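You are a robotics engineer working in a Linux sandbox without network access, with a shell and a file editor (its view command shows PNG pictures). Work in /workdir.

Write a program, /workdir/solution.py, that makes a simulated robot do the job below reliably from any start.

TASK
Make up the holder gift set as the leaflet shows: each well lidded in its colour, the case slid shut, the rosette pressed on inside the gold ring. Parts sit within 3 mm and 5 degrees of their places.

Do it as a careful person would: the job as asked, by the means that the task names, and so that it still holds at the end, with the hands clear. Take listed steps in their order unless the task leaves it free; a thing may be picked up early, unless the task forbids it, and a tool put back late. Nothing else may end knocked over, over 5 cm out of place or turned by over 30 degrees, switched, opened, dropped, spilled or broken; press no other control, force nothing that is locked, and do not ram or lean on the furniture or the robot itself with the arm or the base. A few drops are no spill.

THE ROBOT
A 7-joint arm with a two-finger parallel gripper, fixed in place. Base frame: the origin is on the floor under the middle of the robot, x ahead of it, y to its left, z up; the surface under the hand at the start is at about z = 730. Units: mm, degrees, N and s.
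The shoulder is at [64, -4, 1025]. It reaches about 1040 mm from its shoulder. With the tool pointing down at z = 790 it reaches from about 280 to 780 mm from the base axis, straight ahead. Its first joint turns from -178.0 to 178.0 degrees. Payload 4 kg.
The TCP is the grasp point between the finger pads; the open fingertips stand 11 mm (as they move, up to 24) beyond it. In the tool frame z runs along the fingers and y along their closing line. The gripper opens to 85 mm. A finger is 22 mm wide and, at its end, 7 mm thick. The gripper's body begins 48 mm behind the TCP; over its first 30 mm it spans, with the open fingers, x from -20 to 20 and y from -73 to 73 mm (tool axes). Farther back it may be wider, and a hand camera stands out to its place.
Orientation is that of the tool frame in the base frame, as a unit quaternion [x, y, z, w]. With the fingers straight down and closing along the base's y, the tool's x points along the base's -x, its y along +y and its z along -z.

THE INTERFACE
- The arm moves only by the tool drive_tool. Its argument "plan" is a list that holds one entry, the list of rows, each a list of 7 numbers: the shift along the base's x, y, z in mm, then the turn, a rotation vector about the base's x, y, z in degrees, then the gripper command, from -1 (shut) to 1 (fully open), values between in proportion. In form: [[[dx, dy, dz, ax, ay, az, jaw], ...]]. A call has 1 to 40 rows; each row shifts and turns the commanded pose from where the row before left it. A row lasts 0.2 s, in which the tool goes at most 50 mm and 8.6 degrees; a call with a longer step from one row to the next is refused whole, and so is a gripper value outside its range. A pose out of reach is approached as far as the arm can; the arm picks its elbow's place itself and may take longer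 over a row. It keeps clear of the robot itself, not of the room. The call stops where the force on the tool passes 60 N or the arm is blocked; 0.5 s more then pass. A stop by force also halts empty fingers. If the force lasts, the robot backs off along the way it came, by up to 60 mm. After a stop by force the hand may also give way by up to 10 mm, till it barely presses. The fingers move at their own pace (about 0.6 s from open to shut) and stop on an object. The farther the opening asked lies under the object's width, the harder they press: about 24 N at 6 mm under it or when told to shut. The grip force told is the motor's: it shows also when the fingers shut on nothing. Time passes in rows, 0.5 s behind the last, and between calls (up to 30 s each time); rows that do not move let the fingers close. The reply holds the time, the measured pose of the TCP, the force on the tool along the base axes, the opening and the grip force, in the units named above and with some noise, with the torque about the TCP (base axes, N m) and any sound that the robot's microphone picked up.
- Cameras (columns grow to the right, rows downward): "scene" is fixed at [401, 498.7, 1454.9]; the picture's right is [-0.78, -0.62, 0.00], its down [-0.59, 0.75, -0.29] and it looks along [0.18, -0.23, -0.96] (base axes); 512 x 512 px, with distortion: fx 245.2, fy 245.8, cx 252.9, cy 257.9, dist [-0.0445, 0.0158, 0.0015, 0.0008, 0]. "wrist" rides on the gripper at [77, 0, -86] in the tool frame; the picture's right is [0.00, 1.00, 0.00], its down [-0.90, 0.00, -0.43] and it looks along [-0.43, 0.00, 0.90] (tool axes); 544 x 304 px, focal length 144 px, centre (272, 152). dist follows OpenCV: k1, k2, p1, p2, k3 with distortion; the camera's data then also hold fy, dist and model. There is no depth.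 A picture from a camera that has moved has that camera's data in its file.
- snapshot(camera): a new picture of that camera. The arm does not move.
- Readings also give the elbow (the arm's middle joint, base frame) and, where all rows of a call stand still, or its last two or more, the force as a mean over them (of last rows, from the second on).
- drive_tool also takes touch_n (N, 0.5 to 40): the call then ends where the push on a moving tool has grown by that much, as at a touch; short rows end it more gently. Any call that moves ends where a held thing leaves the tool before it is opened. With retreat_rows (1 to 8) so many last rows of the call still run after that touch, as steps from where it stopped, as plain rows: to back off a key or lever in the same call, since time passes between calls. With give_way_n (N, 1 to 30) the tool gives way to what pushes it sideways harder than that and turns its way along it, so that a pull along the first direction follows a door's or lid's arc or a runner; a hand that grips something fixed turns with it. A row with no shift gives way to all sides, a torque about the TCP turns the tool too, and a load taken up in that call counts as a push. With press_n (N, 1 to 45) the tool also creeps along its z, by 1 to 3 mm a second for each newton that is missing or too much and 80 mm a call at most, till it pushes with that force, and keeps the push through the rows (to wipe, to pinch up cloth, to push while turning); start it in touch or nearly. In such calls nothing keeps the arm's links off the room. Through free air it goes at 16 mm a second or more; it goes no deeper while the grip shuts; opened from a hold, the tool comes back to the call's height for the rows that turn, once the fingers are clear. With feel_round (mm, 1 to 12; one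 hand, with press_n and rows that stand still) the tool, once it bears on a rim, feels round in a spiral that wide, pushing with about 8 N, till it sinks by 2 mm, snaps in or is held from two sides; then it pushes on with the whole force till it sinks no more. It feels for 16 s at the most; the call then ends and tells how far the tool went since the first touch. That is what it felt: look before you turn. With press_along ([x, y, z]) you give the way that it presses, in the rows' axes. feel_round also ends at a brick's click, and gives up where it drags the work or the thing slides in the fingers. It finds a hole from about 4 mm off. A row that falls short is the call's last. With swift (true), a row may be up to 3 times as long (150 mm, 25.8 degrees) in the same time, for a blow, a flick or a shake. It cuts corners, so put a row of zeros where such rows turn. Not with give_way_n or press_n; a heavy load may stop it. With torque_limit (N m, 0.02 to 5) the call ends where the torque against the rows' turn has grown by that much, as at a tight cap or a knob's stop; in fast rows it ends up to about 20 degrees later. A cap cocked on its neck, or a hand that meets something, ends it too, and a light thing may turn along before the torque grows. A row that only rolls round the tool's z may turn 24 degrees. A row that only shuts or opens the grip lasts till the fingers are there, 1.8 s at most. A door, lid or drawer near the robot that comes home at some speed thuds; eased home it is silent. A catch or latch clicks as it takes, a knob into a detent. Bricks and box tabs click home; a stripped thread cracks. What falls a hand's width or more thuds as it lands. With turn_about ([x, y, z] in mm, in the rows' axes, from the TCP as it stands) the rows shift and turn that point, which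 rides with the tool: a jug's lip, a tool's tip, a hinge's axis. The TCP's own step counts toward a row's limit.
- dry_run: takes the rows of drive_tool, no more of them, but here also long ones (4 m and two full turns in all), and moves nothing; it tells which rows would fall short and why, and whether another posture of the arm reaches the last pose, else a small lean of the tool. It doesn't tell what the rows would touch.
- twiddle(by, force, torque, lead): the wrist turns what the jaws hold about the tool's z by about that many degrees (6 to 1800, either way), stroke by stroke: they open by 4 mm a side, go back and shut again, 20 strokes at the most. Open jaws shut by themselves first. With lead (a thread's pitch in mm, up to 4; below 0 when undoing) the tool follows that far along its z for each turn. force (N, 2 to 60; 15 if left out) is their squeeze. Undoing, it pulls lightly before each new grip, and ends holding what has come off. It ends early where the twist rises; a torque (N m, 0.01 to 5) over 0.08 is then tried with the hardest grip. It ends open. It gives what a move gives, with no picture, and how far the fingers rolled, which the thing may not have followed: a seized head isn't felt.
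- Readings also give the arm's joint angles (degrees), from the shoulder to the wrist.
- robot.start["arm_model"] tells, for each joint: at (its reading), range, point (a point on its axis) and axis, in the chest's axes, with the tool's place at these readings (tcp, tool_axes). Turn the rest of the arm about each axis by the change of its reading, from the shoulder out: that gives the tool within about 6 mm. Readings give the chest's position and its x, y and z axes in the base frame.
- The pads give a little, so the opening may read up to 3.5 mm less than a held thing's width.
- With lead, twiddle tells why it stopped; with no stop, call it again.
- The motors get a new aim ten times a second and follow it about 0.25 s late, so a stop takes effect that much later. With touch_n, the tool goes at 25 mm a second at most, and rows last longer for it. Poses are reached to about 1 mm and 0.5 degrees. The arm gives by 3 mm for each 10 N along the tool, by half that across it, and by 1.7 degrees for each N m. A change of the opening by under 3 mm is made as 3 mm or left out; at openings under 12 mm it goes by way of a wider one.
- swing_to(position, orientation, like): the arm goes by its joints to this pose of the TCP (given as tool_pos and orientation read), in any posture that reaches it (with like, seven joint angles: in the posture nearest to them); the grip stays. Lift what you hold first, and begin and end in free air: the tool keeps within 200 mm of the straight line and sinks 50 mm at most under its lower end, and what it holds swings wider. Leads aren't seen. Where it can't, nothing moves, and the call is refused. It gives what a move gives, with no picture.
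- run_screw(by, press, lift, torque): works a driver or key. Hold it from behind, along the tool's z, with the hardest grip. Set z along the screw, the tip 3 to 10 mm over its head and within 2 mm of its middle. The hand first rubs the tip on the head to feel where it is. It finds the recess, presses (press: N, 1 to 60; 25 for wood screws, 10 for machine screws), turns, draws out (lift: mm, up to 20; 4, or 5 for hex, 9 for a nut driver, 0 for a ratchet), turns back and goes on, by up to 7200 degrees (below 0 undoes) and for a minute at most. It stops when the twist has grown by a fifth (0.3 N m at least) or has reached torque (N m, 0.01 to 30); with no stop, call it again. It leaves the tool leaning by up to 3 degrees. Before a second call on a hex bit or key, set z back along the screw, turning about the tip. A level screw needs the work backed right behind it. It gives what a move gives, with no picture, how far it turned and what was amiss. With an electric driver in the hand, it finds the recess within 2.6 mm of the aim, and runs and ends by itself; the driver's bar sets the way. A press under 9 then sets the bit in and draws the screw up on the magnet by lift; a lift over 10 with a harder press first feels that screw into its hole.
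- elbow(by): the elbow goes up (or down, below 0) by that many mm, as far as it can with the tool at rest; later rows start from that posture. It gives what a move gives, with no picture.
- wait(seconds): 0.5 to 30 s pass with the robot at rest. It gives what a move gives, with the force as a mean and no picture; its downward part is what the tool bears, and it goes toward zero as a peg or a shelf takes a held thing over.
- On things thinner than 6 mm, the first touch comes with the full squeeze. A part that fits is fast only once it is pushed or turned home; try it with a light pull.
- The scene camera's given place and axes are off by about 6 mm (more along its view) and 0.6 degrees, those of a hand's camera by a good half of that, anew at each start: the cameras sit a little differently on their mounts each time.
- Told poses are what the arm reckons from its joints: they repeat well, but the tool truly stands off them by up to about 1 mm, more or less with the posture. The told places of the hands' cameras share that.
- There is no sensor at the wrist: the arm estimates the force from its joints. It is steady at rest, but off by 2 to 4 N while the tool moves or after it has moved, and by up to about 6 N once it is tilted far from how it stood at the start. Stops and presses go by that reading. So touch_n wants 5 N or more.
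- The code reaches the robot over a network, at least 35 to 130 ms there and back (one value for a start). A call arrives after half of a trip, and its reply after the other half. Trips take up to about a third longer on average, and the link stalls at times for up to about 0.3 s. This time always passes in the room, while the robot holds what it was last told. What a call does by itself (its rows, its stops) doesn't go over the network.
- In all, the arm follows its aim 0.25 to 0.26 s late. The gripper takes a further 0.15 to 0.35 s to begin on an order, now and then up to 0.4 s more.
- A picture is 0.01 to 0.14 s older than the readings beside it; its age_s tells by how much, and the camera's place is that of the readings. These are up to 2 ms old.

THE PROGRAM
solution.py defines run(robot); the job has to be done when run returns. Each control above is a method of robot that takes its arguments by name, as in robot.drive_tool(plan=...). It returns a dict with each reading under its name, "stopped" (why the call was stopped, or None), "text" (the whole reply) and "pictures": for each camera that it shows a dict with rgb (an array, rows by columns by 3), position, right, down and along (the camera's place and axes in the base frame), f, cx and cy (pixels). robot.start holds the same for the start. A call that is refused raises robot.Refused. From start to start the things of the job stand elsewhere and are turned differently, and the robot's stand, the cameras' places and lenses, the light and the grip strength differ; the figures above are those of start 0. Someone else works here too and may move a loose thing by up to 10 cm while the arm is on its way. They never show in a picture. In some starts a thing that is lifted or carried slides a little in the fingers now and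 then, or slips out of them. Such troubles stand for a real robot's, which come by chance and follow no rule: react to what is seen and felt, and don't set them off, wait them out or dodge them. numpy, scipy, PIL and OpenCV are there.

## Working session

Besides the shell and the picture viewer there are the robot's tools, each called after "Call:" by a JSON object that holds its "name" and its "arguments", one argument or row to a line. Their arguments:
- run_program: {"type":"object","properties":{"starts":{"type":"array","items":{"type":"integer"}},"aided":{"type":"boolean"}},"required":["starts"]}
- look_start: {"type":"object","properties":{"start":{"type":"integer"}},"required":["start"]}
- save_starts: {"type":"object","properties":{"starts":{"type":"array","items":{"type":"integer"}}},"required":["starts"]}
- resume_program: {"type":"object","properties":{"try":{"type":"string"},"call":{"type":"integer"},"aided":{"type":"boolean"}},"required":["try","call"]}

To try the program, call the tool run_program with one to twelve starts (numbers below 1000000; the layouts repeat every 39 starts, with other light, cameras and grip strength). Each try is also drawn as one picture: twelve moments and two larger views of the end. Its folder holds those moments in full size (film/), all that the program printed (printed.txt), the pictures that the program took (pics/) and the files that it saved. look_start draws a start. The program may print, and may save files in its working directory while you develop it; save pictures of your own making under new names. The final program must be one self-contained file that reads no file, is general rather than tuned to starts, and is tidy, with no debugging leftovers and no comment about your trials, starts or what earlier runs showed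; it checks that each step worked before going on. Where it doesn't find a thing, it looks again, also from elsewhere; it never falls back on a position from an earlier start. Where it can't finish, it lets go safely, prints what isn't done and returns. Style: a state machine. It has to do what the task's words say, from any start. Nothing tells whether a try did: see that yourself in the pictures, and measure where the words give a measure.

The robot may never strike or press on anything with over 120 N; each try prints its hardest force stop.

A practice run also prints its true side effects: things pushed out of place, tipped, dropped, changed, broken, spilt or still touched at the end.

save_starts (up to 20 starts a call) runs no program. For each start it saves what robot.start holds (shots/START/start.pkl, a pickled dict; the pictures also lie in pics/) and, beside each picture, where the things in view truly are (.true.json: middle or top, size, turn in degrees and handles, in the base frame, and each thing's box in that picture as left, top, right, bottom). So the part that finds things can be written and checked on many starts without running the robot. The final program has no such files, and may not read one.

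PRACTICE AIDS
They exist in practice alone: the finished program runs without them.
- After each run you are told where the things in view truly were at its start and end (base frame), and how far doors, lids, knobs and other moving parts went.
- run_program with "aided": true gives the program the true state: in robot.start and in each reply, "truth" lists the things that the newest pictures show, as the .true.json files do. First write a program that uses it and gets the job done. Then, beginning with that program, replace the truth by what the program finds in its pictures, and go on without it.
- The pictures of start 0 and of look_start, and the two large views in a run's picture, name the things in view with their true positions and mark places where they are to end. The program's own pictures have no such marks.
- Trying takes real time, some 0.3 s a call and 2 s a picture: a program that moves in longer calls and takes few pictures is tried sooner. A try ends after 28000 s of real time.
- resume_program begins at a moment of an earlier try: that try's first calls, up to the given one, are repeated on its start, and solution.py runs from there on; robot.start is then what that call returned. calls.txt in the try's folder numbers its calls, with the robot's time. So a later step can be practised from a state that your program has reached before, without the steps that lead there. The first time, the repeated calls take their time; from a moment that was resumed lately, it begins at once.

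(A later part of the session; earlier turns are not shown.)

View /workdir/runs/081_start100/film.png

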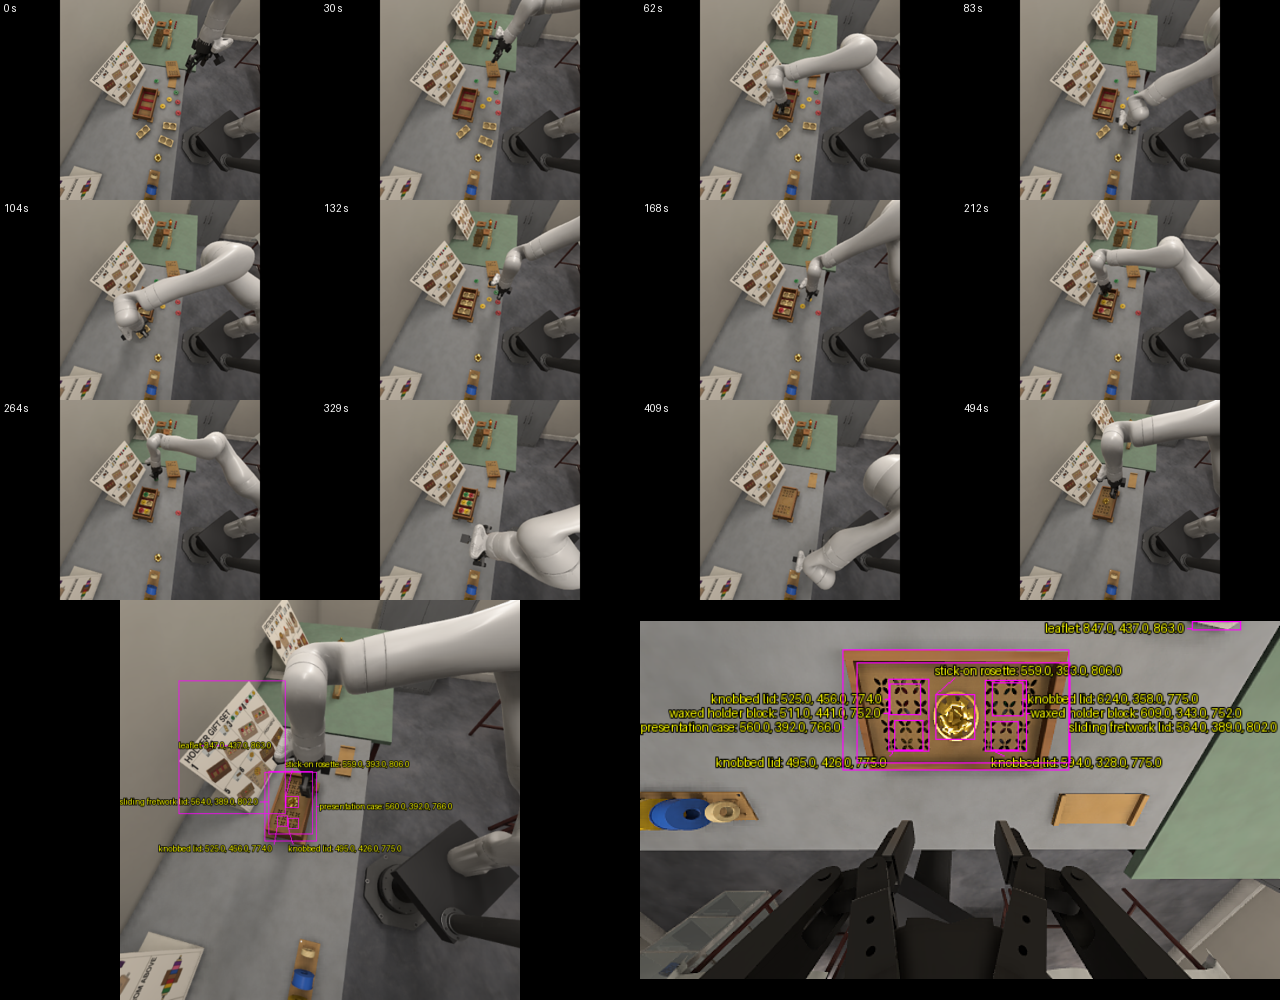

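```bash
cd /workdir; sed -n 900,1330p solution.py
```

```text
class Evidence:
    """For each pixel and look: from -1 if it isn't there, to 1 if it is there and nothing known accounts for it."""

    def __init__(self, view, kind, bench, known):
        self.view = view
        rows, columns = np.indices(view.clear.shape).reshape(2, -1)
        eye, rays = view.camera.p, np.c_[(np.c_[columns, rows] - view.centre) / view.f, np.ones(len(rows))] @ view.camera.R.T
        owners, solids = zip((None, TABLE_TOP), *((thing.kind, solid) for thing in known for solid in thing.solids))
        depths = np.array([solid.entry(eye, rays) for solid in solids])
        depth, first = np.minimum(depths.min(0), 2000), depths.argmin(0)
        hits = eye + rays * depth[:, None]
        cluttered = (first == 0) & ~bench.lookup(bench.ever_bare, hits)
        wells = sum((first == k) & (solid.distance(hits) > 1) for k, solid in enumerate(solids) if owners[k] is BLOCK)
        wells = np.broadcast_to(wells, len(hits)).reshape(view.clear.shape) > 0
        self.depth = (depth.reshape(wells.shape) + 12 * wells) * view.clear

        image = cv2.GaussianBlur(np.maximum(view.image, 0), (0, 0), 0.6) + 0.1
        hue, saturation, value = shades(image)
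        dim = np.clip(8.5 - 10 * value / cv2.dilate(value, np.ones((31, 31))), 0, 1)       # as an empty well is
        layers = []
        for middle, spread, least, most, lookalikes in ((view.eye.case_hue + 17, 12, 0.17, 0.55, WOODEN), PAINTS[kind]):
            match = np.minimum((spread - np.abs(hue - middle)) / 3, np.minimum(saturation - least, most - saturation) / 0.04)
            explained = cluttered | np.array([owner in (kind, LEAFLET, *lookalikes) for owner in owners])[first]
            explained = cv2.dilate(explained.reshape(hue.shape).astype(np.uint8), np.ones((5, 5)))
            explained = np.where(wells & (kind is not BLOCK) & (not layers), dim, explained)
            layers.append(np.clip(match, -np.clip(value / 0.4 - 0.4, 0, 1), (1 - explained) * np.clip(value / 0.2 - 0.8, 0, 1)))
        layers[PAINT] = np.maximum(layers[PAINT], cv2.dilate(layers[PAINT], np.ones((3, 3))) - 0.6)
        slopes = np.gradient(cv2.GaussianBlur(np.log(image + 0.1), (0, 0), 0.6), axis=(0, 1))
        steepness = np.minimum(np.sqrt(np.square(slopes).sum((0, 3))) / 0.12, 1.3)
        layers.append(steepness - cv2.GaussianBlur(steepness, (0, 0), 6) - 0.1)
        self.layers = cv2.GaussianBlur(np.dstack(layers).astype(np.float32), (0, 0), 0.7)

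    def at(self, local, look):
        """The evidence for points of the camera's frame; none where they are hidden."""
        columns, rows = np.moveaxis(np.clip(self.view.pixels(local) + 0.5, 0, np.array(self.depth.shape[::-1]) - 1).astype(int), -1, 0)
        return self.layers[rows, columns, look] * (local[..., 2] < self.depth[rows, columns] - 1.5) * (local[..., 2] > 20)

    def weigh(self, skin, places, turns):
        """The area by which the picture speaks for the thing lying at each of the poses."""
        camera = self.view.camera.inverse()
        turns = (camera.R @ turns).transpose(0, 2, 1)
        local = skin.point @ turns + camera(places)[:, None]
        facing = -np.einsum("ijk,ijk->ij", skin.normal @ turns, local) / np.sqrt(np.einsum("ijk,ijk->ij", local, local))
        return (np.maximum(facing, 0) * self.at(local, skin.look)).sum(1)


def wells_show(views, pose, blockers):
    """How much darker the pictures are in the wells of a block at this pose than beside them."""
    total = 0.0
    for view, y in itertools.product(views, (-14, -11, 11, 14)):
        sight = pose.inverse()(view.camera.p) - Z * BLOCK_SIZE[2]
        dark, light = (view.colours(pose([(x, y, BLOCK_SIZE[2]) for x in xs]), blockers).sum(1)
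                       for xs in ((-29, -22, -15, 15, 22, 29), (-42, -2, 2, 42)))
        if sight[2] > 0 and len(dark) + len(light) > 7:
            total += sight[2] / np.linalg.norm(sight) * (0.88 - np.median(dark) / np.median(light))
    return total


def find_fallen(views, kind, centre, bench, known):
    """The block or lid that lies in any attitude near a spot, and is none of the known things.

    Random poses are bred: the best are kept and varied by ever less.  The score is the share of its face that shows.
    """
    evidence = [Evidence(view, kind, bench, known) for view in views]
    skin, chance = SKINS[kind], np.random.default_rng()
    walls = [TABLE_TOP] + [solid for thing in known if thing.kind in (CASE, FITTINGS, FELT_INSERT, BLOCK)
                           for solid in thing.solids if solid.distance(centre[None])[0] < 250]

    def weigh(places, turns):
        hull = (skin.hull @ turns.transpose(0, 2, 1) + places[:, None]).reshape(-1, 3)
        sunk = -np.min([wall.distance(hull) for wall in walls], axis=0).reshape(len(places), -1).min(1)
        taken = sum(np.linalg.norm(places - thing.pose(skin.middle), axis=1) < 9 for thing in known if thing.kind is kind)
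        return sum(e.weigh(skin, places, turns) for e in evidence) / len(views) / skin.face - 0.04 * np.maximum(sunk - 1, 0) - taken

    spots = table_at(centre)(chance.uniform((-200, -200, 3), (200, 200, 95), (300000, 3)))
    promise = sum(np.maximum(*(e.at(e.view.camera.inverse()(spots), look) for look in (WOOD, PAINT))) for e in evidence)
    places = spots[np.argsort(-promise)[:1500:5]]
    turns = np.tile(np.eye(3), (len(places), 1, 1))
    for shift, spin, keep in zip(np.geomspace(8, 0.5, 16), np.r_[180, np.geomspace(25, 1, 15)], np.geomspace(300, 4, 16).astype(int)):
        brood = min(1500 // len(places), 30) * 5
        wobble = chance.normal(size=(len(places), brood, 6)) * np.linspace(0, 2, brood)[:, None]
        places = (places[:, None] + shift * wobble[..., :3]).reshape(-1, 3)
        turns = turn(spin * wobble[..., 3:].reshape(-1, 3)) @ np.repeat(turns, brood, axis=0)
        turns[1::5] = turns[1::5] @ chance.choice(QUARTER_TURNS, len(turns[1::5]))
        scores = weigh(places, turns)
        best = scores.reshape(-1, brood).argmax(1) + np.arange(0, len(scores), brood)
        best = best[np.argsort(-scores[best])[:keep]]
        places, turns, scores = places[best], turns[best], scores[best]
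    ways = [Pose(places[0], turns[0] @ turn(X * angle)) @ Pose(-skin.middle) for angle in (0, 180)]
    return Thing(kind, max(ways, key=lambda pose: wells_show(views, pose, walls)) if kind is BLOCK else ways[0], scores[0])


# ---------------------------------------------------------------- grips

class Handle:
    """How a kind of thing is taken: the openings to use, and the hand's possible poses in the thing's frame."""

    def __init__(self, width, gape, release):
        self.width, self.gape, self.release = width, gape, release
        self.holds = []

    def add(self, spot, yaw, pitch, lean=0, cost=0.0):
        """The middle between the fingertips comes over `spot`, and their lowest corner to its height."""
        axes = hand_axes(yaw, pitch, lean)
        rise = 11 * abs(axes[2, 0]) + (self.width / 2 + 7.5) * abs(axes[2, 1])
        hold = Pose(np.add(spot, Z * rise) - axes[:, 2] * fingertip(self.width), axes)
        self.holds.append((cost + abs(pitch) + 4 * abs(lean), hold))


def make_handles():
    block, lid, cover, rosette = Handle(45, 62, 52), Handle(14, 30, 24), Handle(11.6, 28, 24), Handle(37, 52, 48)
    for pitch in range(0, 41, 5):
        for yaw in range(0, 360, 15):
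            lid.add(turn(Z * yaw)[:, 0] * pitch / 4.5 + Z * 12.5, yaw, pitch)
        for yaw in (0, 180):
            block.add(Z * (21 - pitch / 6), yaw, pitch)
            for lean in (-20, -10, 10, 20):
                block.add(Z * (16 - abs(lean) / 2), yaw, pitch, lean)
        for side, back in itertools.product((-1, 1), (0, 15, 30)):
            cover.add(((LIP[0] + COVER_ENDS[1]) / 2, -side * back, 1.5), side * 90, pitch, cost=back / 2)

    # The rosette's flanks slope too much to be pinched.  So the hand leans, with one pad flat on a flank and
    # the other reaching down past the opposite rim, which has to overhang the table's edge.
    for yaw, side in ((0, 1), (180, -1)):
        axes = hand_axes(yaw, 0, side * 18)
        reach = (0, -side * rosette.width / 2, 4.5 - fingertip(rosette.width))
        rosette.holds.append((0.0, Pose(-Y * ROSETTE_SIZE[0] + axes @ reach, axes)))
    return {BLOCK: block, COVER: cover, ROSETTE: rosette, **dict.fromkeys(LIDS.values(), lid)}


HANDLES = make_handles()
FORK, FORK_LEAD = 12.0, 30.0       # the opening with which the rosette is pushed, and how far ahead of the TCP it then lies
INSET = 10.5                       # of the rosette's middle from the table's edge, when it is taken


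def leans(hold):
    """Whether the pads stand askew to the faces that they press."""
    return abs(hold.R[2, 1]) > 0.1


@functools.lru_cache(maxsize=None)
def hand_points(opening, spacing):
    return np.concatenate([link.lattice(spacing) for link in fingers(opening)] + [part.lattice(2.1 * spacing) for part in HAND_BODY])


def strain(hand):
    """A cost for how awkward a pose is for the arm."""
    length, roll = stretch(hand), abs(roll_of(hand))
    if not FOLD < length < REACH or roll > MAX_ROLL or hand.R[:2, 2] @ (hand.p - SHOULDER)[:2] < -0.5 * gap(hand.p, SHOULDER):
        return np.inf
    return 0.08 * roll + 0.5 * max(length - (REACH - 20), 0) + max(FOLD + 30 - length, 0)


def crowding(hand, opening, solids, spacing=14):
    """A cost for how near the hand comes to the solids."""
    points = hand(hand_points(opening, spacing))
    gaps = np.array([solid.distance(points).min() for solid in solids
                     if solid.distance(hand.p[None])[0] < 200] + [np.inf])
    return np.inf if gaps.min() < 0 else 0.6 * (np.maximum(10 - gaps, 0) ** 2).sum()


def cheapest(options, extra):
    """Of (cost, value) pairs, the one with the lowest cost + extra(value); extra is never negative."""
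    best = (np.inf, None)
    for cost, value in sorted(options, key=lambda option: option[0]):
        if cost >= best[0]:
            break
        best = min(best, (cost + extra(value), value), key=lambda option: option[0])
    return best


def plan_put(kind, hold, goals, solids):
    """(cost, goal): the best of the goal poses for a thing that is held so."""
    return cheapest([(strain(goal @ hold) + strain(goal.shifted(Z * 25) @ hold), goal) for goal in goals],
                    lambda goal: crowding(goal @ hold, HANDLES[kind].release, solids))


def access(hand, kind, solids):
    """A cost for how narrow the last part of the way to a grip is."""
    return sum(crowding(hand @ Pose(Z * -back), HANDLES[kind].gape, solids) for back in (0, 20))


def plan_take(thing, solids, onward=lambda hold: 0.0):
    """(cost, hold): the best way to take the thing; onward(hold) is the cost of what is to follow."""
    def extra(hold):
        cost = access(thing.pose @ hold, thing.kind, solids)
        return cost + onward(hold) if cost < np.inf else cost

    return cheapest([(cost + strain(thing.pose @ hold), hold) for cost, hold in HANDLES[thing.kind].holds], extra)


def plan_rest(part, hold, later_holds, bench, solids):
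    """(cost, pose): where on the bare table to put a held part down, so that one of the later holds can take it."""
    kind = part.kind
    footprint = np.concatenate([solid.lattice(25) for solid in kind.solids])
    options = []
    for x, y, yaw in itertools.product(range(-350, 351, 50), range(-230, 101, 30), range(0, 360, 30)):
        pose = bench.frame @ flat(x, y, -footprint[:, 2].min(), yaw)
        room = bench.room(pose(footprint)).min()
        if room > 8:
            cost = strain(pose @ hold) + 0.03 * gap(pose.p, part.pose.p) + max(30 - room, 0)
            options += [(cost + more + strain(pose @ later), (pose, later)) for more, later in later_holds]
    cost, best = cheapest(options, lambda option: sum(access(option[0] @ grip, kind, solids) for grip in (hold, option[1])))
    return cost, best and best[0]


def pinches(kind):
    """Where the jaws can get a block or a lid between them: width, point, closing line, a line square to that, variations.

    A variation tells how far the fingertips stand beside the point, how far beyond it, and how much askew.
    """
    if kind is BLOCK:
        return [(width, np.array([x, 0, BLOCK_SIZE[2] / 2]) + side * reach, line, side, [(0, 3, askew) for askew in (0, -9, 9)])
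                for width, line, other, reach in ((2 * BLOCK_SIZE[1], Y, Z, 4), (BLOCK_SIZE[2], Z, Y, 11))
                for x in (-32, -16, 0, 16, 32) for side in (other, -other)]
    by_faces = (DISC + 0.5, Z * DISC / 2, Z, X, [(0, -10, askew) for askew in (0, -10, 10, -20, 20)])
    return [by_faces] + [(width, Z * z, turn(Z * yaw) @ Y, Z, list(itertools.product((-5, 0, 5), depths, [0])))
                         for width, z, depths in ((14.0, 19.0, (3, 7)), (42.0, 8.0, (-3, 3, 7))) for yaw in range(0, 180, 10)]


TILTS = [(pitch, lean) for pitch in range(-50, 51, 5) for lean in range(-50, 51, 5) if np.hypot(pitch, lean) < 52]
UPWARD = np.array([hand_axes(0, *tilt)[2] for tilt in TILTS])       # the vertical, in the frame of a hand so tilted


def plan_tipping(kind, hold, handle):
    """(cost, pose): the hand's tilt and height over the table at which a part so held, when let go, is most nearly upright."""
    part = hold.inverse()
    lowest = (part(SKINS[kind].point + SKINS[kind].middle) @ UPWARD.T).min(0)
    fall = np.maximum(lowest + 3 - (hand_points(handle.release, 60) @ UPWARD.T).min(0), 0)
    tilt = np.degrees(np.arccos(np.clip(UPWARD @ part.R[:, 2], -1, 1)))
    costs = tilt + 100 * np.clip((tilt - 35) / 15, 0, 1) + 3 * fall + 0.4 * np.hypot(*np.transpose(TILTS))
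    best = costs.argmin()
    return costs[best], Pose(Z * (fall - lowest)[best], hand_axes(0, *TILTS[best]))


def plan_rescue(thing, solids, tried):
    """(handle, hold): how to take a part that lies in any attitude, but not with one of the hand poses tried before."""
    options = []
    for width, point, line, square, variations in pinches(thing.kind):
        handle = Handle(width, width + 14, width + 10)
        for way, swing in itertools.product((line, -line), range(0, 360, 10)):
            approach = Pose(point, turn(way * swing) @ np.c_[np.cross(way, square), way, square])
            for across, depth, askew in variations if thing.pose.R[2] @ approach.R[:, 2] < -0.4 else ():
                hold = approach @ Pose((across, 0, depth), turn(X * askew)) @ Pose(Z * -fingertip(width))
                slope = 180 - (thing.pose @ hold).tilt
                cost = strain(thing.pose @ hold) + 0.4 * slope + 3 * abs(askew) + abs(across) + 1.5 * (8 - depth) + 0.5 * abs(point[0])
                if slope < 52 and cost < np.inf:
                    options.append((cost + plan_tipping(thing.kind, hold, handle)[0], (handle, hold)))

    def narrowness(option):
        handle, hand = option[0], thing.pose @ option[1]
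        cost = sum(crowding(hand, opening, solids, 8) / 2 for opening in (handle.gape, handle.width))
        cost += crowding(option[1], handle.gape, thing.kind.solids, 8) / 4
        cost += 200 * sum(np.linalg.norm(turn_of(hand.R @ other.R.T)) + np.linalg.norm(hand.p - other.p) < 25 for other in tried)
        return cost if cost == np.inf else cost + sum(crowding(hand @ Pose(Z * -back), handle.gape, solids, 8) for back in (20, 45, 70)) / 3

    return cheapest(options, narrowness)[1]


def plan_laying(part, hold, handle, bench, solids):
    """The hand's pose for laying a fallen part down on the open table, or None."""
    tipped = plan_tipping(part.kind, hold, handle)[1]
    footprint = (tipped @ hold.inverse())(SKINS[part.kind].hull + SKINS[part.kind].middle)
    options = []
    for x, y, yaw in itertools.product(range(-330, 241, 30), range(-200, 61, 20), range(0, 360, 30)):
        spot = bench.frame @ flat(x, y, 0, yaw)
        room = bench.room(spot(footprint)).min()
        if room > 5:
            cost = strain(spot @ tipped) + 0.03 * gap(spot.p, part.pose.p) + 0.2 * abs(y + 140) + max(45 - room, 0)
            facing = (spot @ tipped @ hold.inverse()).R[:, 2] @ bench.frame.R[:, 1]       # a later grip comes from its top
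            options.append((cost + 40 * max(facing, 0), spot))

    def narrowness(spot):
        near = min(solid.distance(spot(footprint)).min() for solid in solids)
        return 2 * max(30 - near, 0) + sum(crowding(spot @ tipped @ Pose(Z * -back), handle.release, solids) for back in (0, 25))

    spot = cheapest(options, narrowness)[1]
    return spot and spot @ tipped


def plan_shove(start, end, solids, run_up=16):
    """(cost, (from, to)): hand poses with which the parted fingertips push the rosette from start to end."""
    way = (end - start) / gap(end, start)
    options = []
    for back, pitch, lean in itertools.product((0, 180), range(-45, 46, 5), (-8, 0, 8)):
        axes = hand_axes(heading(way) + back, pitch, lean)
        rise = 2.5 + 11 * abs(axes[2, 0]) + (FORK / 2 + 7.5) * abs(axes[2, 1])
        hands = [Pose(spot - way * lead + Z * rise - axes[:, 2] * fingertip(FORK), axes)
                 for spot, lead in ((start, FORK_LEAD + run_up + abs(pitch) / 4), (end, FORK_LEAD))]
        options.append((abs(pitch) + 4 * abs(lean) + sum(map(strain, hands)), hands))
    return cheapest(options, lambda hands: sum(crowding(hands[0].shifted(share * (hands[1].p - hands[0].p)), FORK, solids)
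                                               for share in np.linspace(0, 1, 5)))


def plan_haul(thing, bench, solids, blocked):
    """Hand poses for a push that brings a part which can't be taken to where it can, or else nearer.

    The directions in `blocked` have been tried in vain.
    """
    points = np.concatenate([solid.lattice(8) for solid in thing.solids])
    middle = (points.min(0) + points.max(0)) / 2
    options = []
    for angle, length in itertools.product(range(0, 360, 30), (40, 80, 120)):
        way = turn(Z * (thing.pose.yaw + angle)) @ X
        moved = Thing(thing.kind, thing.pose.shifted(way * length))
        track = np.concatenate([points + way * far for far in range(20, length + 1, 40)])
        if min(solid.distance(track).min() for solid in solids) > 0 and bench.edge.inverse()(moved.pose.p)[1] > 60:
            ahead, aside = ((points - middle) @ np.c_[way, np.cross(Z, way)]).T
            rear = ahead[np.abs(aside) < 14].min()
            height = max(points[(np.abs(aside) < 14) & (ahead < rear + 15), 2].min(), TABLE)
            start = np.r_[middle[:2], height] + way * (rear + FORK_LEAD - 11)
            farness = min(stretch(moved.pose @ hold) for _, hold in HANDLES[thing.kind].holds)
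            cost = length / 4 + 0.1 * gap(moved.pose.p, bench.frame(Y * -130)) + min(plan_take(moved, solids)[0], farness)
            cost += 100 * sum(way @ other > 0.93 for other in blocked)
            options.append((cost, (start, start + way * length, solids, 26)))
    cost, push = cheapest(options, lambda push: plan_shove(*push)[0])
    return plan_shove(*push)[1] if cost < np.inf else None


def plan_herding(rosette, bench, solids, stuck):
    """Hand poses for the next push on the best way to a spot on the table's edge where the rosette can be taken.

    A rosette that sticks to the table is not forced toward the edge, over which it might jump.
    """
    def toll(a, b):
        points = np.linspace(a, b, 2 + int(gap(a, b) / 10))[1:]
        walls = np.min([solid.distance(points + Z * 6) for solid in solids], axis=0)
        room = np.where(np.linalg.norm(points - start, axis=1) < 50, walls, np.minimum(bench.room(points), walls))
        return 0.0 if gap(a, b) < 1 else 60 + gap(a, b) + 3 * np.maximum(45 - room, 0).sum() + 1000 * (walls < 22).sum()

    start = rosette.pose.p
    x, y, _ = bench.edge.inverse()(start)
    bends = [start] + [start + turn(Z * angle) @ (X * length) for angle in range(0, 360, 30) for length in (70, 150)]
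    bends = [(toll(start, bend), bend) for bend in bends if bend is start or bench.edge.inverse()(bend)[1] > 40]
    routes = []
    for along in x + np.arange(-360, 361, 40):
        spot = bench.edge @ flat(along, INSET, 0)
        grip = plan_take(Thing(ROSETTE, spot), solids)[0] + 20 * max(60 - bench.room(spot(Y * 20)), 0)
        if along == x and y > INSET and not (stuck and y < 60):
            routes.append((grip + toll(start, spot.p), spot.p))
        gate = spot(Y * 45)
        if gap(gate, start) > 20:
            routes += [(grip + cost + toll(bend, gate) + toll(gate, spot.p), gate if bend is start else bend) for cost, bend in bends]

    for cost, end in sorted(routes, key=lambda route: route[0])[:60]:
        if gap(start, end) > 240:
            end = start + (end - start) * 180 / gap(start, end)
        hands = plan_shove(start, end, solids)[1]
        if cost < np.inf and hands:
            return hands
    return None


def camera_over(spot, yaw, pitch=0.0):
    """A hand pose that has the camera at the spot, tipped further if the arm is too short."""
    while True:
        axes = hand_axes(yaw, pitch)
        hand = Pose(spot - axes @ CAMERA.p, axes)
        if stretch(hand) < REACH or pitch > 40:
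            return within_reach(hand)
        pitch += 3


# ---------------------------------------------------------------- the table

class Bench:
    """What is known of the table.  Its frame lies under the case, with y away from the robot."""

    CELL, SPAN = 5.0, 600.0

    def __init__(self, case):
        self.case = case
        self.frame = case.pose if abs(wrap(case.pose.yaw + 90 - bearing(case.pose.p))) < 90 else case.turned(180).pose
        self.loose, self.leaflets = [], []
        self.edge = self.clearance = None
        self.ever_bare = False

    @property
    def bulk(self):
        return [CASE_BULK.placed(self.case.pose)]

    @property
    def sill(self):
        """The outer edge of the case's open end, on which a fallen cover may lean."""
        return self.case.pose @ Pose((CASE_SIZE[0], 0, SILL))

    def solids(self, but=None):
        things = [self.case, *self.leaflets, *self.loose]
        return [STOPS.placed(self.case.pose)] + [solid for thing in things if thing is not but for solid in thing.solids]

    def chart(self, views):
        """Note the leaflets, the front edge and the bare table that the views show."""
        free = False
        for view in views:
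            self.leaflets = distinct(self.leaflets + find_leaflets(view, self.frame, self.bulk), 300)
            image, clear, steps = view.plan(self.frame, self.SPAN, self.CELL, self.bulk)
            free = free | clear & bare(image)
        edge = np.median([self.frame.inverse()(find_edge(view, self.frame).p)[1] for view in views])
        self.edge = self.frame @ Pose(Y * edge)
        free = cv2.medianBlur(free.astype(np.uint8), 3)
        self.ever_bare |= free > 0
        free[steps < edge + 10] = 1
        self.clearance = self.CELL * cv2.distanceTransform(free, cv2.DIST_L2, 3)

    def lookup(self, chart, points):
        cells = ((self.frame.inverse()(points)[..., :2] + self.SPAN) / self.CELL).round().astype(int)
        columns, rows = np.clip(cells, 0, len(chart) - 1).T
        return chart[rows, columns]

    def room(self, points):
        """How far it is from the points to anything that stands on the table; nothing for points off the table."""
        return self.lookup(self.clearance, points) * (self.edge.inverse()(points)[..., 1] > 10)

    def update(self, view, centre, radius, kinds):
        """Replace what is remembered of these kinds around a spot by what the view shows."""
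        found = [thing for finder in dict.fromkeys(FINDERS[kind] for kind in kinds)
                 for thing in finder(view, table_at(centre), radius, self.bulk)]
        covers = [thing for thing in found if thing.kind is COVER]
        if COVER in kinds and not (covers and covers[0].pose.tilt < 8):
            planes = [old.pose @ Pose(Z * -COVER.rest) for old in self.loose if old.kind is COVER]
            planes += [self.sill @ Pose(R=turn(Y * slope)) @ Pose((90, 0, -6)) for slope in (0, 8, 16, 23)]
            covers += [cover for plane in planes if gap(plane.p, centre) < radius + 120 for cover in find_covers(view, plane, 70, self.bulk)]
            found = [thing for thing in found if thing.kind is not COVER] + distinct(covers, np.inf)
        found = distinct([thing for thing in found if abs(self.frame.inverse()(thing.pose.p)[0]) < self.SPAN - 40], 28)

        def outdated(old):
            if any(gap(old.pose.p, new.pose.p) < 28 or old.kind is new.kind is COVER for new in found):
                return True
            in_view = view.sees(old.pose(old.kind.face.point), self.bulk).mean() > 0.9
```

```bash
cd /workdir; sed -n 1330,1740p solution.py
```

```text
            in_view = view.sees(old.pose(old.kind.face.point), self.bulk).mean() > 0.9
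            return old.kind in kinds and gap(old.pose.p, centre) < radius - 10 and in_view

        self.loose = [thing for thing in self.loose if not outdated(thing)] + found
        return found

    def forget(self, thing):
        self.loose = [other for other in self.loose if other is not thing]


# ---------------------------------------------------------------- the job

FAR_ROW, NEAR_ROW = ("red", "yellow", "green"), ("yellow", "green", "red")     # from the closed end, as in the leaflet
TRAVEL, HIGH_TRAVEL = TABLE + 135.0, TABLE + 170.0
MAX_TRIES = 20                                # for one step
DETOUR = 400.0                                # the cost of putting a part down to take it anew
SLIPS = ((0, 0), (4, 0), (0, 9), (0, -9), (4, 9), (4, -9), (8, 0))       # how a part may sag and swing in the fingers
RETRIES = ((0, 0), (-1.4, -0.5), (0.5, 1.4), (1.4, -0.5), (-1.1, 1.1), (0, -1.6), (0, 0))      # where to feel for a pocket or well
GOOD_HOLD = {BLOCK: 0.75, COVER: 0.62, **dict.fromkeys(LIDS.values(), 0.6)}
SHUT = flat(0, 0, SILL + 0.5 + PLATE)         # the cover, in the case's frame
MOUTH = SHUT @ Pose((243.0, 0.0, 2.4))        # the cover in front of the grooves, which flare there
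FERRY = TABLE + 95.0                          # the height at which the cover is carried
PUSH_FORCE, PRESS_FORCE = 15.0, 18.0          # on the rosette
LOOKOUTS = ((280, -110), (0, -110), (-280, -110), (-220, 40), (0, 50), (220, 40), (-400, -60), (400, -60), (-150, -200), (120, -200))


class Step:
    """One part that has to go to one place, which is given in the case's frame."""

    def __init__(self, name, kind, place, base=None):
        self.name, self.kind, self.place, self.base = name, kind, place, base
        self.result = None
        self.tries = 0

    def attempt(self):
        self.tries += 1
        if self.tries > MAX_TRIES:
            raise GiveUp(f"no success with: {self.name}")


def leaflet_steps():
    blocks = [Step(f"block in pocket {k + 1}", BLOCK, flat(x, 0, FLOOR, 90)) for k, x in enumerate(POCKETS)]
    lids = [Step(f"{colour} lid on the {row} well of block {k + 1}", LIDS[colour],
                 flat(POCKETS[k], y, FLOOR + BLOCK_SIZE[2] - PLUG), blocks[k])
            for row, y, colours in (("far", WELL, FAR_ROW), ("near", -WELL, NEAR_ROW)) for k, colour in enumerate(colours)]
    cover = Step("case slid shut", COVER, SHUT)
    return blocks + lids + [cover, Step("rosette pressed on", ROSETTE, SHUT, cover)]


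class GiveUp(Exception):
    """The job can't be finished."""


class Lost(Exception):
    """The part has left the fingers."""


class Job:
    """The state machine.  Each state is a method that does its work and returns the next state."""

    def __init__(self, robot):
        self.robot, self.arm, self.eye = robot, Arm(robot), Eye()
        self.steps = leaflet_steps()
        self.bench = self.step = self.target = self.goal = None
        self.handle = self.hold = None          # how the part is held, and the hand's pose in its frame
        self.laden = self.pressed = False
        self.mishaps = []             # where parts have fallen or been laid down askew
        self.tried = []               # hand poses with which a fallen part could not be taken
        self.sweeps = iter((0, -30, 30, -60, 60, -90, 90))
        self.blocked = []             # directions in which a part could not be hauled
        self.pushed_from = None       # where the rosette lay before the last push on the table
        self.nudges = []              # where the rosette lay on the cover before each push

    def run(self):
        state = self.find_case
        while state:
            try:
                state = state()
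            except Lost:
                state = self.recover
            except (GiveUp, self.robot.Refused) as trouble:
                print("Stopped:", trouble)
                state = None if state == self.finish else self.finish
        for step in self.steps:
            if not step.result:
                print("Not done:", step.name)

    # ---- moving and looking

    def look(self, margin=4):
        picture = self.robot.snapshot(camera="wrist")["pictures"]["wrist"]
        return View(picture, self.eye, self.arm.opening, margin)

    def check_grip(self):
        arm = self.arm
        if self.laden and (arm.opening < self.handle.width - 5 or arm.squeeze < 0.5 and arm.mean_squeeze() < 0.25):
            self.laden = False
            raise Lost

    def go(self, *goals, **options):
        """A move through free air, which has to end at the last goal with the load still in the fingers."""
        for _ in range(3):
            arrived = self.arm.move(*goals, **options)
            self.check_grip()
            if arrived:
                return
            goals = goals[int(np.argmin([np.linalg.norm(goal.p - self.arm.pose.p) for goal in goals])):]
        raise GiveUp("the arm is blocked")

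    def rise(self, height):
        self.go(within_reach(self.arm.aim.shifted(Z * height)), step=max(8.0, height / 5))

    def travel(self, goal, height=TRAVEL):
        """Up, across and down; from and to the back of the table by way of the case's line."""
        def lifted(pose):
            return within_reach(pose.shifted(Z * max(height - pose.p[2], 0)))

        def drawn_in(pose, limit):
            return pose.shifted(-frame.R[:, 1] * max(frame.inverse()(pose.p)[1] - limit, 0))

        frame, ends = self.bench.frame, [lifted(self.arm.aim), lifted(goal)]
        between = [drawn_in(end, 20) for end in ends] if gap(ends[0].p, ends[1].p) > 80 else []
        way = [ends[0], *between, ends[1]]
        way = [pose for pose, last in zip(way, [self.arm.aim] + way) if np.abs(pose.p - last.p).max() > 2 or pose.yaw != last.yaw]
        self.go(*way, goal)

    def ferry(self, goal):
        """Carry the long cover to a pose; it turns about its middle, over the open table."""
        start = self.arm.aim @ self.hold.inverse()
        clearing = self.bench.case.pose(X * 270) - self.bench.frame.R[:, 1] * 150
        way = [flat(*spot[:2], FERRY, yaw) for spot, yaw in ((clearing, start.yaw), (clearing, goal.yaw), (goal.p, goal.yaw))]
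        self.go(*(within_reach(pose @ self.hold) for pose in [*way, goal]), step=22, about=self.hold.inverse().p)

    def look_from(self, x, y, height, pitch=0.0):
        """A picture with the camera over a spot of the bench."""
        frame = self.bench.frame
        self.travel(camera_over(frame((x, y, height)), frame.yaw + 90, pitch))
        return self.look()

    def look_at(self, point, height, pitch=0.0):
        """A picture from as nearly above the point as the arm and the leaflets allow."""
        x, y, _ = self.bench.frame.inverse()(point)
        for back in range(0, 200, 25):
            hand = camera_over(self.bench.frame((x, max(y, -170) - back, height)), self.bench.frame.yaw + 90, pitch)
            if crowding(hand, FULL_OPENING, self.solids()) == 0:
                break
        self.travel(hand, min(TRAVEL, hand.p[2]))
        return self.look()

    def ease(self, hand):
        self.go(hand, step=6, spin=2)

    def lower(self, depth, force=7):
        """Down until the hand or its load bears on something."""
        self.arm.shift(Z * -depth, 1.0, touch_n=force)

    def let_go(self):
        self.laden = False
        self.arm.grip(self.handle.release)
        self.rise(28)

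    # ---- what is known

    def wanted(self):
        return {step.kind for step in self.steps if not step.result}

    def placed(self, but=None):
        return [solid for step in self.steps if step.result and step is not but for solid in step.result.solids]

    def solids(self, but=None):
        return self.bench.solids(but) + self.placed()

    def place_of(self, step):
        """Where the step's part belongs, given how the part below it has come to lie."""
        place = self.bench.case.pose @ step.place
        if step.base and step.base.result:
            ideal, actual = self.bench.case.pose @ step.base.place, step.base.result.pose
            actual = flat(*actual.p[:2], ideal.p[2], ideal.yaw + wrap(actual.yaw - ideal.yaw, 180))
            place = actual @ ideal.inverse() @ place
        return place

    def goals(self):
        """The poses at which the carried part may arrive."""
        kind, place = self.step.kind, self.place_of(self.step)
        if kind is COVER:
            return [self.bench.case.pose @ MOUTH]
        if kind is ROSETTE:       # tipped about its middle, so that its far rim meets the cover before the lower fingertip does
            return [place @ flat(0, 0, 0, yaw) @ Pose((0, -2.4, 2.8), turn(X * -11)) for yaw in (0, 180)]
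        if self.step is self.steps[0]:       # tipped, so that the fingers clear the end wall
            place = place @ Pose(Z * 1.6, turn(X * 4))
        return [place @ flat(0, 0, 0, yaw) for yaw in range(0, 360, kind.period or 15)]

    def plan(self, thing):
        solids, goals = self.solids(thing), self.goals()

        def onward(hold):
            return DETOUR if leans(hold) and thing.kind is not ROSETTE else min(plan_put(thing.kind, hold, goals, solids)[0], DETOUR)

        return plan_take(thing, solids, onward)

    def case_shift(self, views, blockers):
        """How the case shows in these views, relative to where it is known to be."""
        known = self.bench.case
        seen = refine(known, views, (1.5, 1.5, 0.7, 0, 0, 0.4), (3, 2, 2), blockers)
        return seen.pose @ known.pose.inverse() if seen.score > 0.3 else Pose()

    def held(self, view):
        """The part as it lies in the fingers, which may have squared it up or let it slide."""
        kind = self.step.kind
        pads = view.hand @ Pose(Z * (fingertip(self.handle.width) - 6))
        known = pads.inverse() @ view.hand @ self.hold.inverse()
        upright = known.R[:, 2]
        squared = np.cross(Y, upright) * np.degrees(np.arcsin(upright[1])) / np.hypot(upright[0], upright[2])
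        changes = [Pose()] + [Pose(known.R[:, 2] * -sag, turn(Y * swing) @ turn(squared)) for sag, swing in SLIPS]
        best = Thing(kind, pads @ known, 0.0)
        for number, change in enumerate(changes):
            if number > 1 and (best.score > GOOD_HOLD[kind] or not kind.period):
                break
            part = Thing(kind, pads @ change @ known)
            if kind is COVER:
                part = refine(part, [view], (2, 0.7, 2, 3, 3, 1.5), (7, 5, 4), outline=COVER.face, pivot=pads)
                part = refine(part, [view], (3, 0.7, 2, 1.5, 4, 1.5), (3, 2, 2, 1.5), pivot=pads)
            elif kind is BLOCK:
                part = refine(part, [view], (3, 0.7, 2, 1.5, 4, 1.5), (5, 4, 3, 2, 2), pivot=pads)
            else:
                part = refine(part, [view], (3, 0.5, 0, 0, 0, 0), (5, 4, 3, 2, 2), outline=kind.in_hand, pivot=pads)
            if part.score > max(best.score + 0.03, 0.6 * GOOD_HOLD[kind]):
                best = part
        self.hold = best.pose.inverse() @ view.hand
        return best

    # ---- states: getting to know the table

    def find_case(self):
        arm = self.arm
        self.rise(max(0, 1040 - arm.pose.p[2]))
        middle = float(np.clip(bearing(np.array(self.robot.start["tool_pos"])), 25, 45))
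        for sweep in self.sweeps:
            arm.unwind(Pose(SHOULDER + turn(Z * (middle + sweep)) @ (470, 0, 0), hand_axes(middle + sweep, 15)))
            view = self.look()
            case = find_case(view)
            if case:
                self.eye.grey = view.grey
                self.bench = Bench(case)
                return self.calibrate
        raise GiveUp("the case is not to be seen")

    def calibrate(self):
        frame, views = self.bench.frame, []
        for spot, yaw, pitch in (((0, -70, 190), 90, 20), ((-40, -50, 140), 10, 0), ((50, -70, 150), 170, 0), ((0, -40, 125), 90, 12)):
            self.travel(within_reach(frame @ Pose(spot, hand_axes(yaw, pitch))), TABLE + 125)
            views.append(self.look())
        case, mount = max((calibrate(self.bench.case.turned(yaw), views) for yaw in (0, 180)), key=lambda fit: fit[0].score)
        if case.score < 0.45:
            return self.find_case
        self.eye.mount, self.bench = mount, Bench(case)
        rim = case.pose([(x, y, CASE_SIZE[2]) for x in range(-110, 111, 10) for y in (-60, 60)])
        self.eye.case_hue = np.median(shades(views[0].colours(rim))[0])
        return self.survey

    def survey(self):
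        self.arm.set_jaws(FULL_OPENING)
        views = [self.look_from(x, y, 370, 24) for x, y in LOOKOUTS[:3]]
        self.bench.chart(views)
        for view in views:
            self.bench.update(view, view.camera.p, 330, self.wanted())
        return self.choose

    def choose(self):
        step = next((step for step in self.steps if not step.result), None)
        if step is None:
            return self.finish
        fresh, self.step = step is not self.step, step
        if fresh and step.kind is COVER:
            return self.review
        step.attempt()
        self.handle = HANDLES[step.kind]
        things = [thing for thing in self.bench.loose if thing.kind is step.kind]
        if not things:
            return self.hunt
        if step.kind is ROSETTE:
            self.target = max(things, key=lambda thing: thing.score)
            return self.herd
        self.target = min(things, key=lambda thing: self.plan(thing)[0])
        return self.approach

    def hunt(self):
        """Look for the missing part from one spot after another, the nearest first."""
        here = self.bench.frame.inverse()(self.arm.pose.p)
        self.arm.set_jaws(FULL_OPENING)
        for x, y in sorted(LOOKOUTS, key=lambda spot: gap(here[:2], np.array(spot))):
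            view = self.look_from(x, y, 290, 20)
            if any(thing.kind is self.step.kind for thing in self.bench.update(view, view.camera.p, 280, [self.step.kind])):
                return self.choose
        for spot in self.mishaps[::-1] + [self.bench.frame((x, -110, 0)) for x in (0, -250, 250)] if self.step.kind in SKINS else ():
            if self.find_stray(spot):
                return self.rescue
        raise GiveUp(f"no {self.step.kind.name} is to be seen")

    def recover(self):
        """The part has slipped out: see where it has come to lie."""
        lost = self.arm.pose @ self.hold.inverse()
        self.let_go()
        self.arm.set_jaws(FULL_OPENING)
        view = self.look_at(lost.p, 260)
        self.bench.update(view, lost.p, 200, self.wanted())
        if self.step.kind in SKINS:
            self.mishaps.append(lost.p)
            return self.inspect if gap(lost.p, self.place_of(self.step).p) < 25 else self.examine
        return self.check_top if self.bench.bulk[0].distance(table_at(lost.p).p[None])[0] < 130 else self.choose

    # ---- states: taking a part

    def sight_target(self, view):
        """Find the target and its neighbours again.  Gives how far the target has moved."""
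        kind, old = self.step.kind, self.target
        found = [thing for thing in self.bench.update(view, old.pose.p, 130, self.wanted() - {COVER} | {kind}) if thing.kind is kind]
        if not found:
            self.bench.forget(old)
            self.mishaps.append(old.pose.p)
            return np.inf
        seen = self.target = min(found, key=lambda thing: gap(thing.pose.p, old.pose.p))
        if kind is BLOCK and abs(wrap(seen.pose.yaw - old.pose.yaw)) > 90:
            seen.pose = seen.turned(180).pose
        turned = 0 if kind is ROSETTE else abs(wrap(seen.pose.yaw - old.pose.yaw))
        return max(gap(seen.pose.p, old.pose.p), 1.5 * turned)

    def approach(self):
        kind = self.step.kind
        cost, self.hold = self.plan(self.target)
        if self.hold is None:
            return self.haul
        self.arm.set_jaws(self.handle.gape)
        self.travel(within_reach(self.target.pose @ self.hold @ Pose(Z * -70)))
        moved = self.sight_target(self.look())
        if moved == np.inf and kind in SKINS:
            return self.examine
        if moved > 10 or access(self.target.pose @ self.hold, kind, self.solids(self.target)) == np.inf:
            return self.choose
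        return self.grasp

    def haul(self):
        """Push a part that is out of reach or hemmed in to a better spot."""
        self.arm.set_jaws(60)
        if self.sight_target(self.look_at(self.target.pose.p, 230)) > 10:
            return self.choose
        hands = plan_haul(self.target, self.bench, self.solids(self.target), self.blocked)
        if hands is None:
            raise GiveUp(f"the {self.step.kind.name} lies where the fingers can't get at it")
        if not self.shove(*hands):
            self.blocked.append((hands[1].p - hands[0].p) / gap(hands[1].p, hands[0].p))
        self.bench.forget(self.target)
        return self.survey

    def take(self, clear):
        """Go in to the hold, feeling the way over the last `clear` mm, and shut the jaws.  Draws back if they miss."""
        arm, handle = self.arm, self.handle
        hand = self.target.pose @ self.hold
        self.go(within_reach(hand @ Pose(Z * -clear)), step=20)
        arm.move(hand, step=5, touch_n=9)
        miss = np.linalg.norm(arm.pose.p - hand.p)
        if miss < 5:
            self.hold = self.target.pose.inverse() @ arm.pose
            arm.grip(0)
            if -3.5 < arm.opening - handle.width < 7:
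                self.bench.forget(self.target)
                self.laden = True
                return True
            arm.grip(handle.gape)
        self.go(within_reach(hand @ Pose(Z * -70)), step=15)
        return False

    def grasp(self):
        if self.take(32):
            return self.carry
        self.sight_target(self.look())
        return self.choose

    def carry(self):
        kind = self.step.kind
        if kind is COVER:
            self.draw_cover()
        else:
            self.rise(25)
        part = self.held(self.look(1))
        _, self.goal = plan_put(kind, self.hold, self.goals(), self.solids())
        if self.goal is None or leans(self.hold):
            self.target = part
            return self.rest
        if kind is COVER:
            self.ferry(self.goal @ Pose(X * 25))
            return self.insert
        self.travel(within_reach(self.goal.shifted(Z * 20) @ self.hold))
        return self.seat

    def rest(self):
        """Put the part down on the table, to take it again in a way that suits its place."""
        kind, solids, goals = self.step.kind, self.solids(), self.goals()
        later = sorted(((cost + plan_put(kind, hold, goals, solids)[0], hold) for cost, hold in HANDLES[kind].holds
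                        if not leans(hold)), key=lambda option: option[0])[:4]
        _, pose = plan_rest(self.target, self.hold, later, self.bench, solids)
        if pose is None:
            raise GiveUp(f"there is no room to take the {kind.name} anew")
        if kind is COVER:
            self.ferry(pose.shifted(Z * 20))
        else:
            self.travel(within_reach(pose.shifted(Z * 20) @ self.hold))
        self.held(self.look(1))
        self.go(pose.shifted(Z * 10) @ self.hold, step=8, spin=3)
        self.lower(16)
        self.let_go()
```

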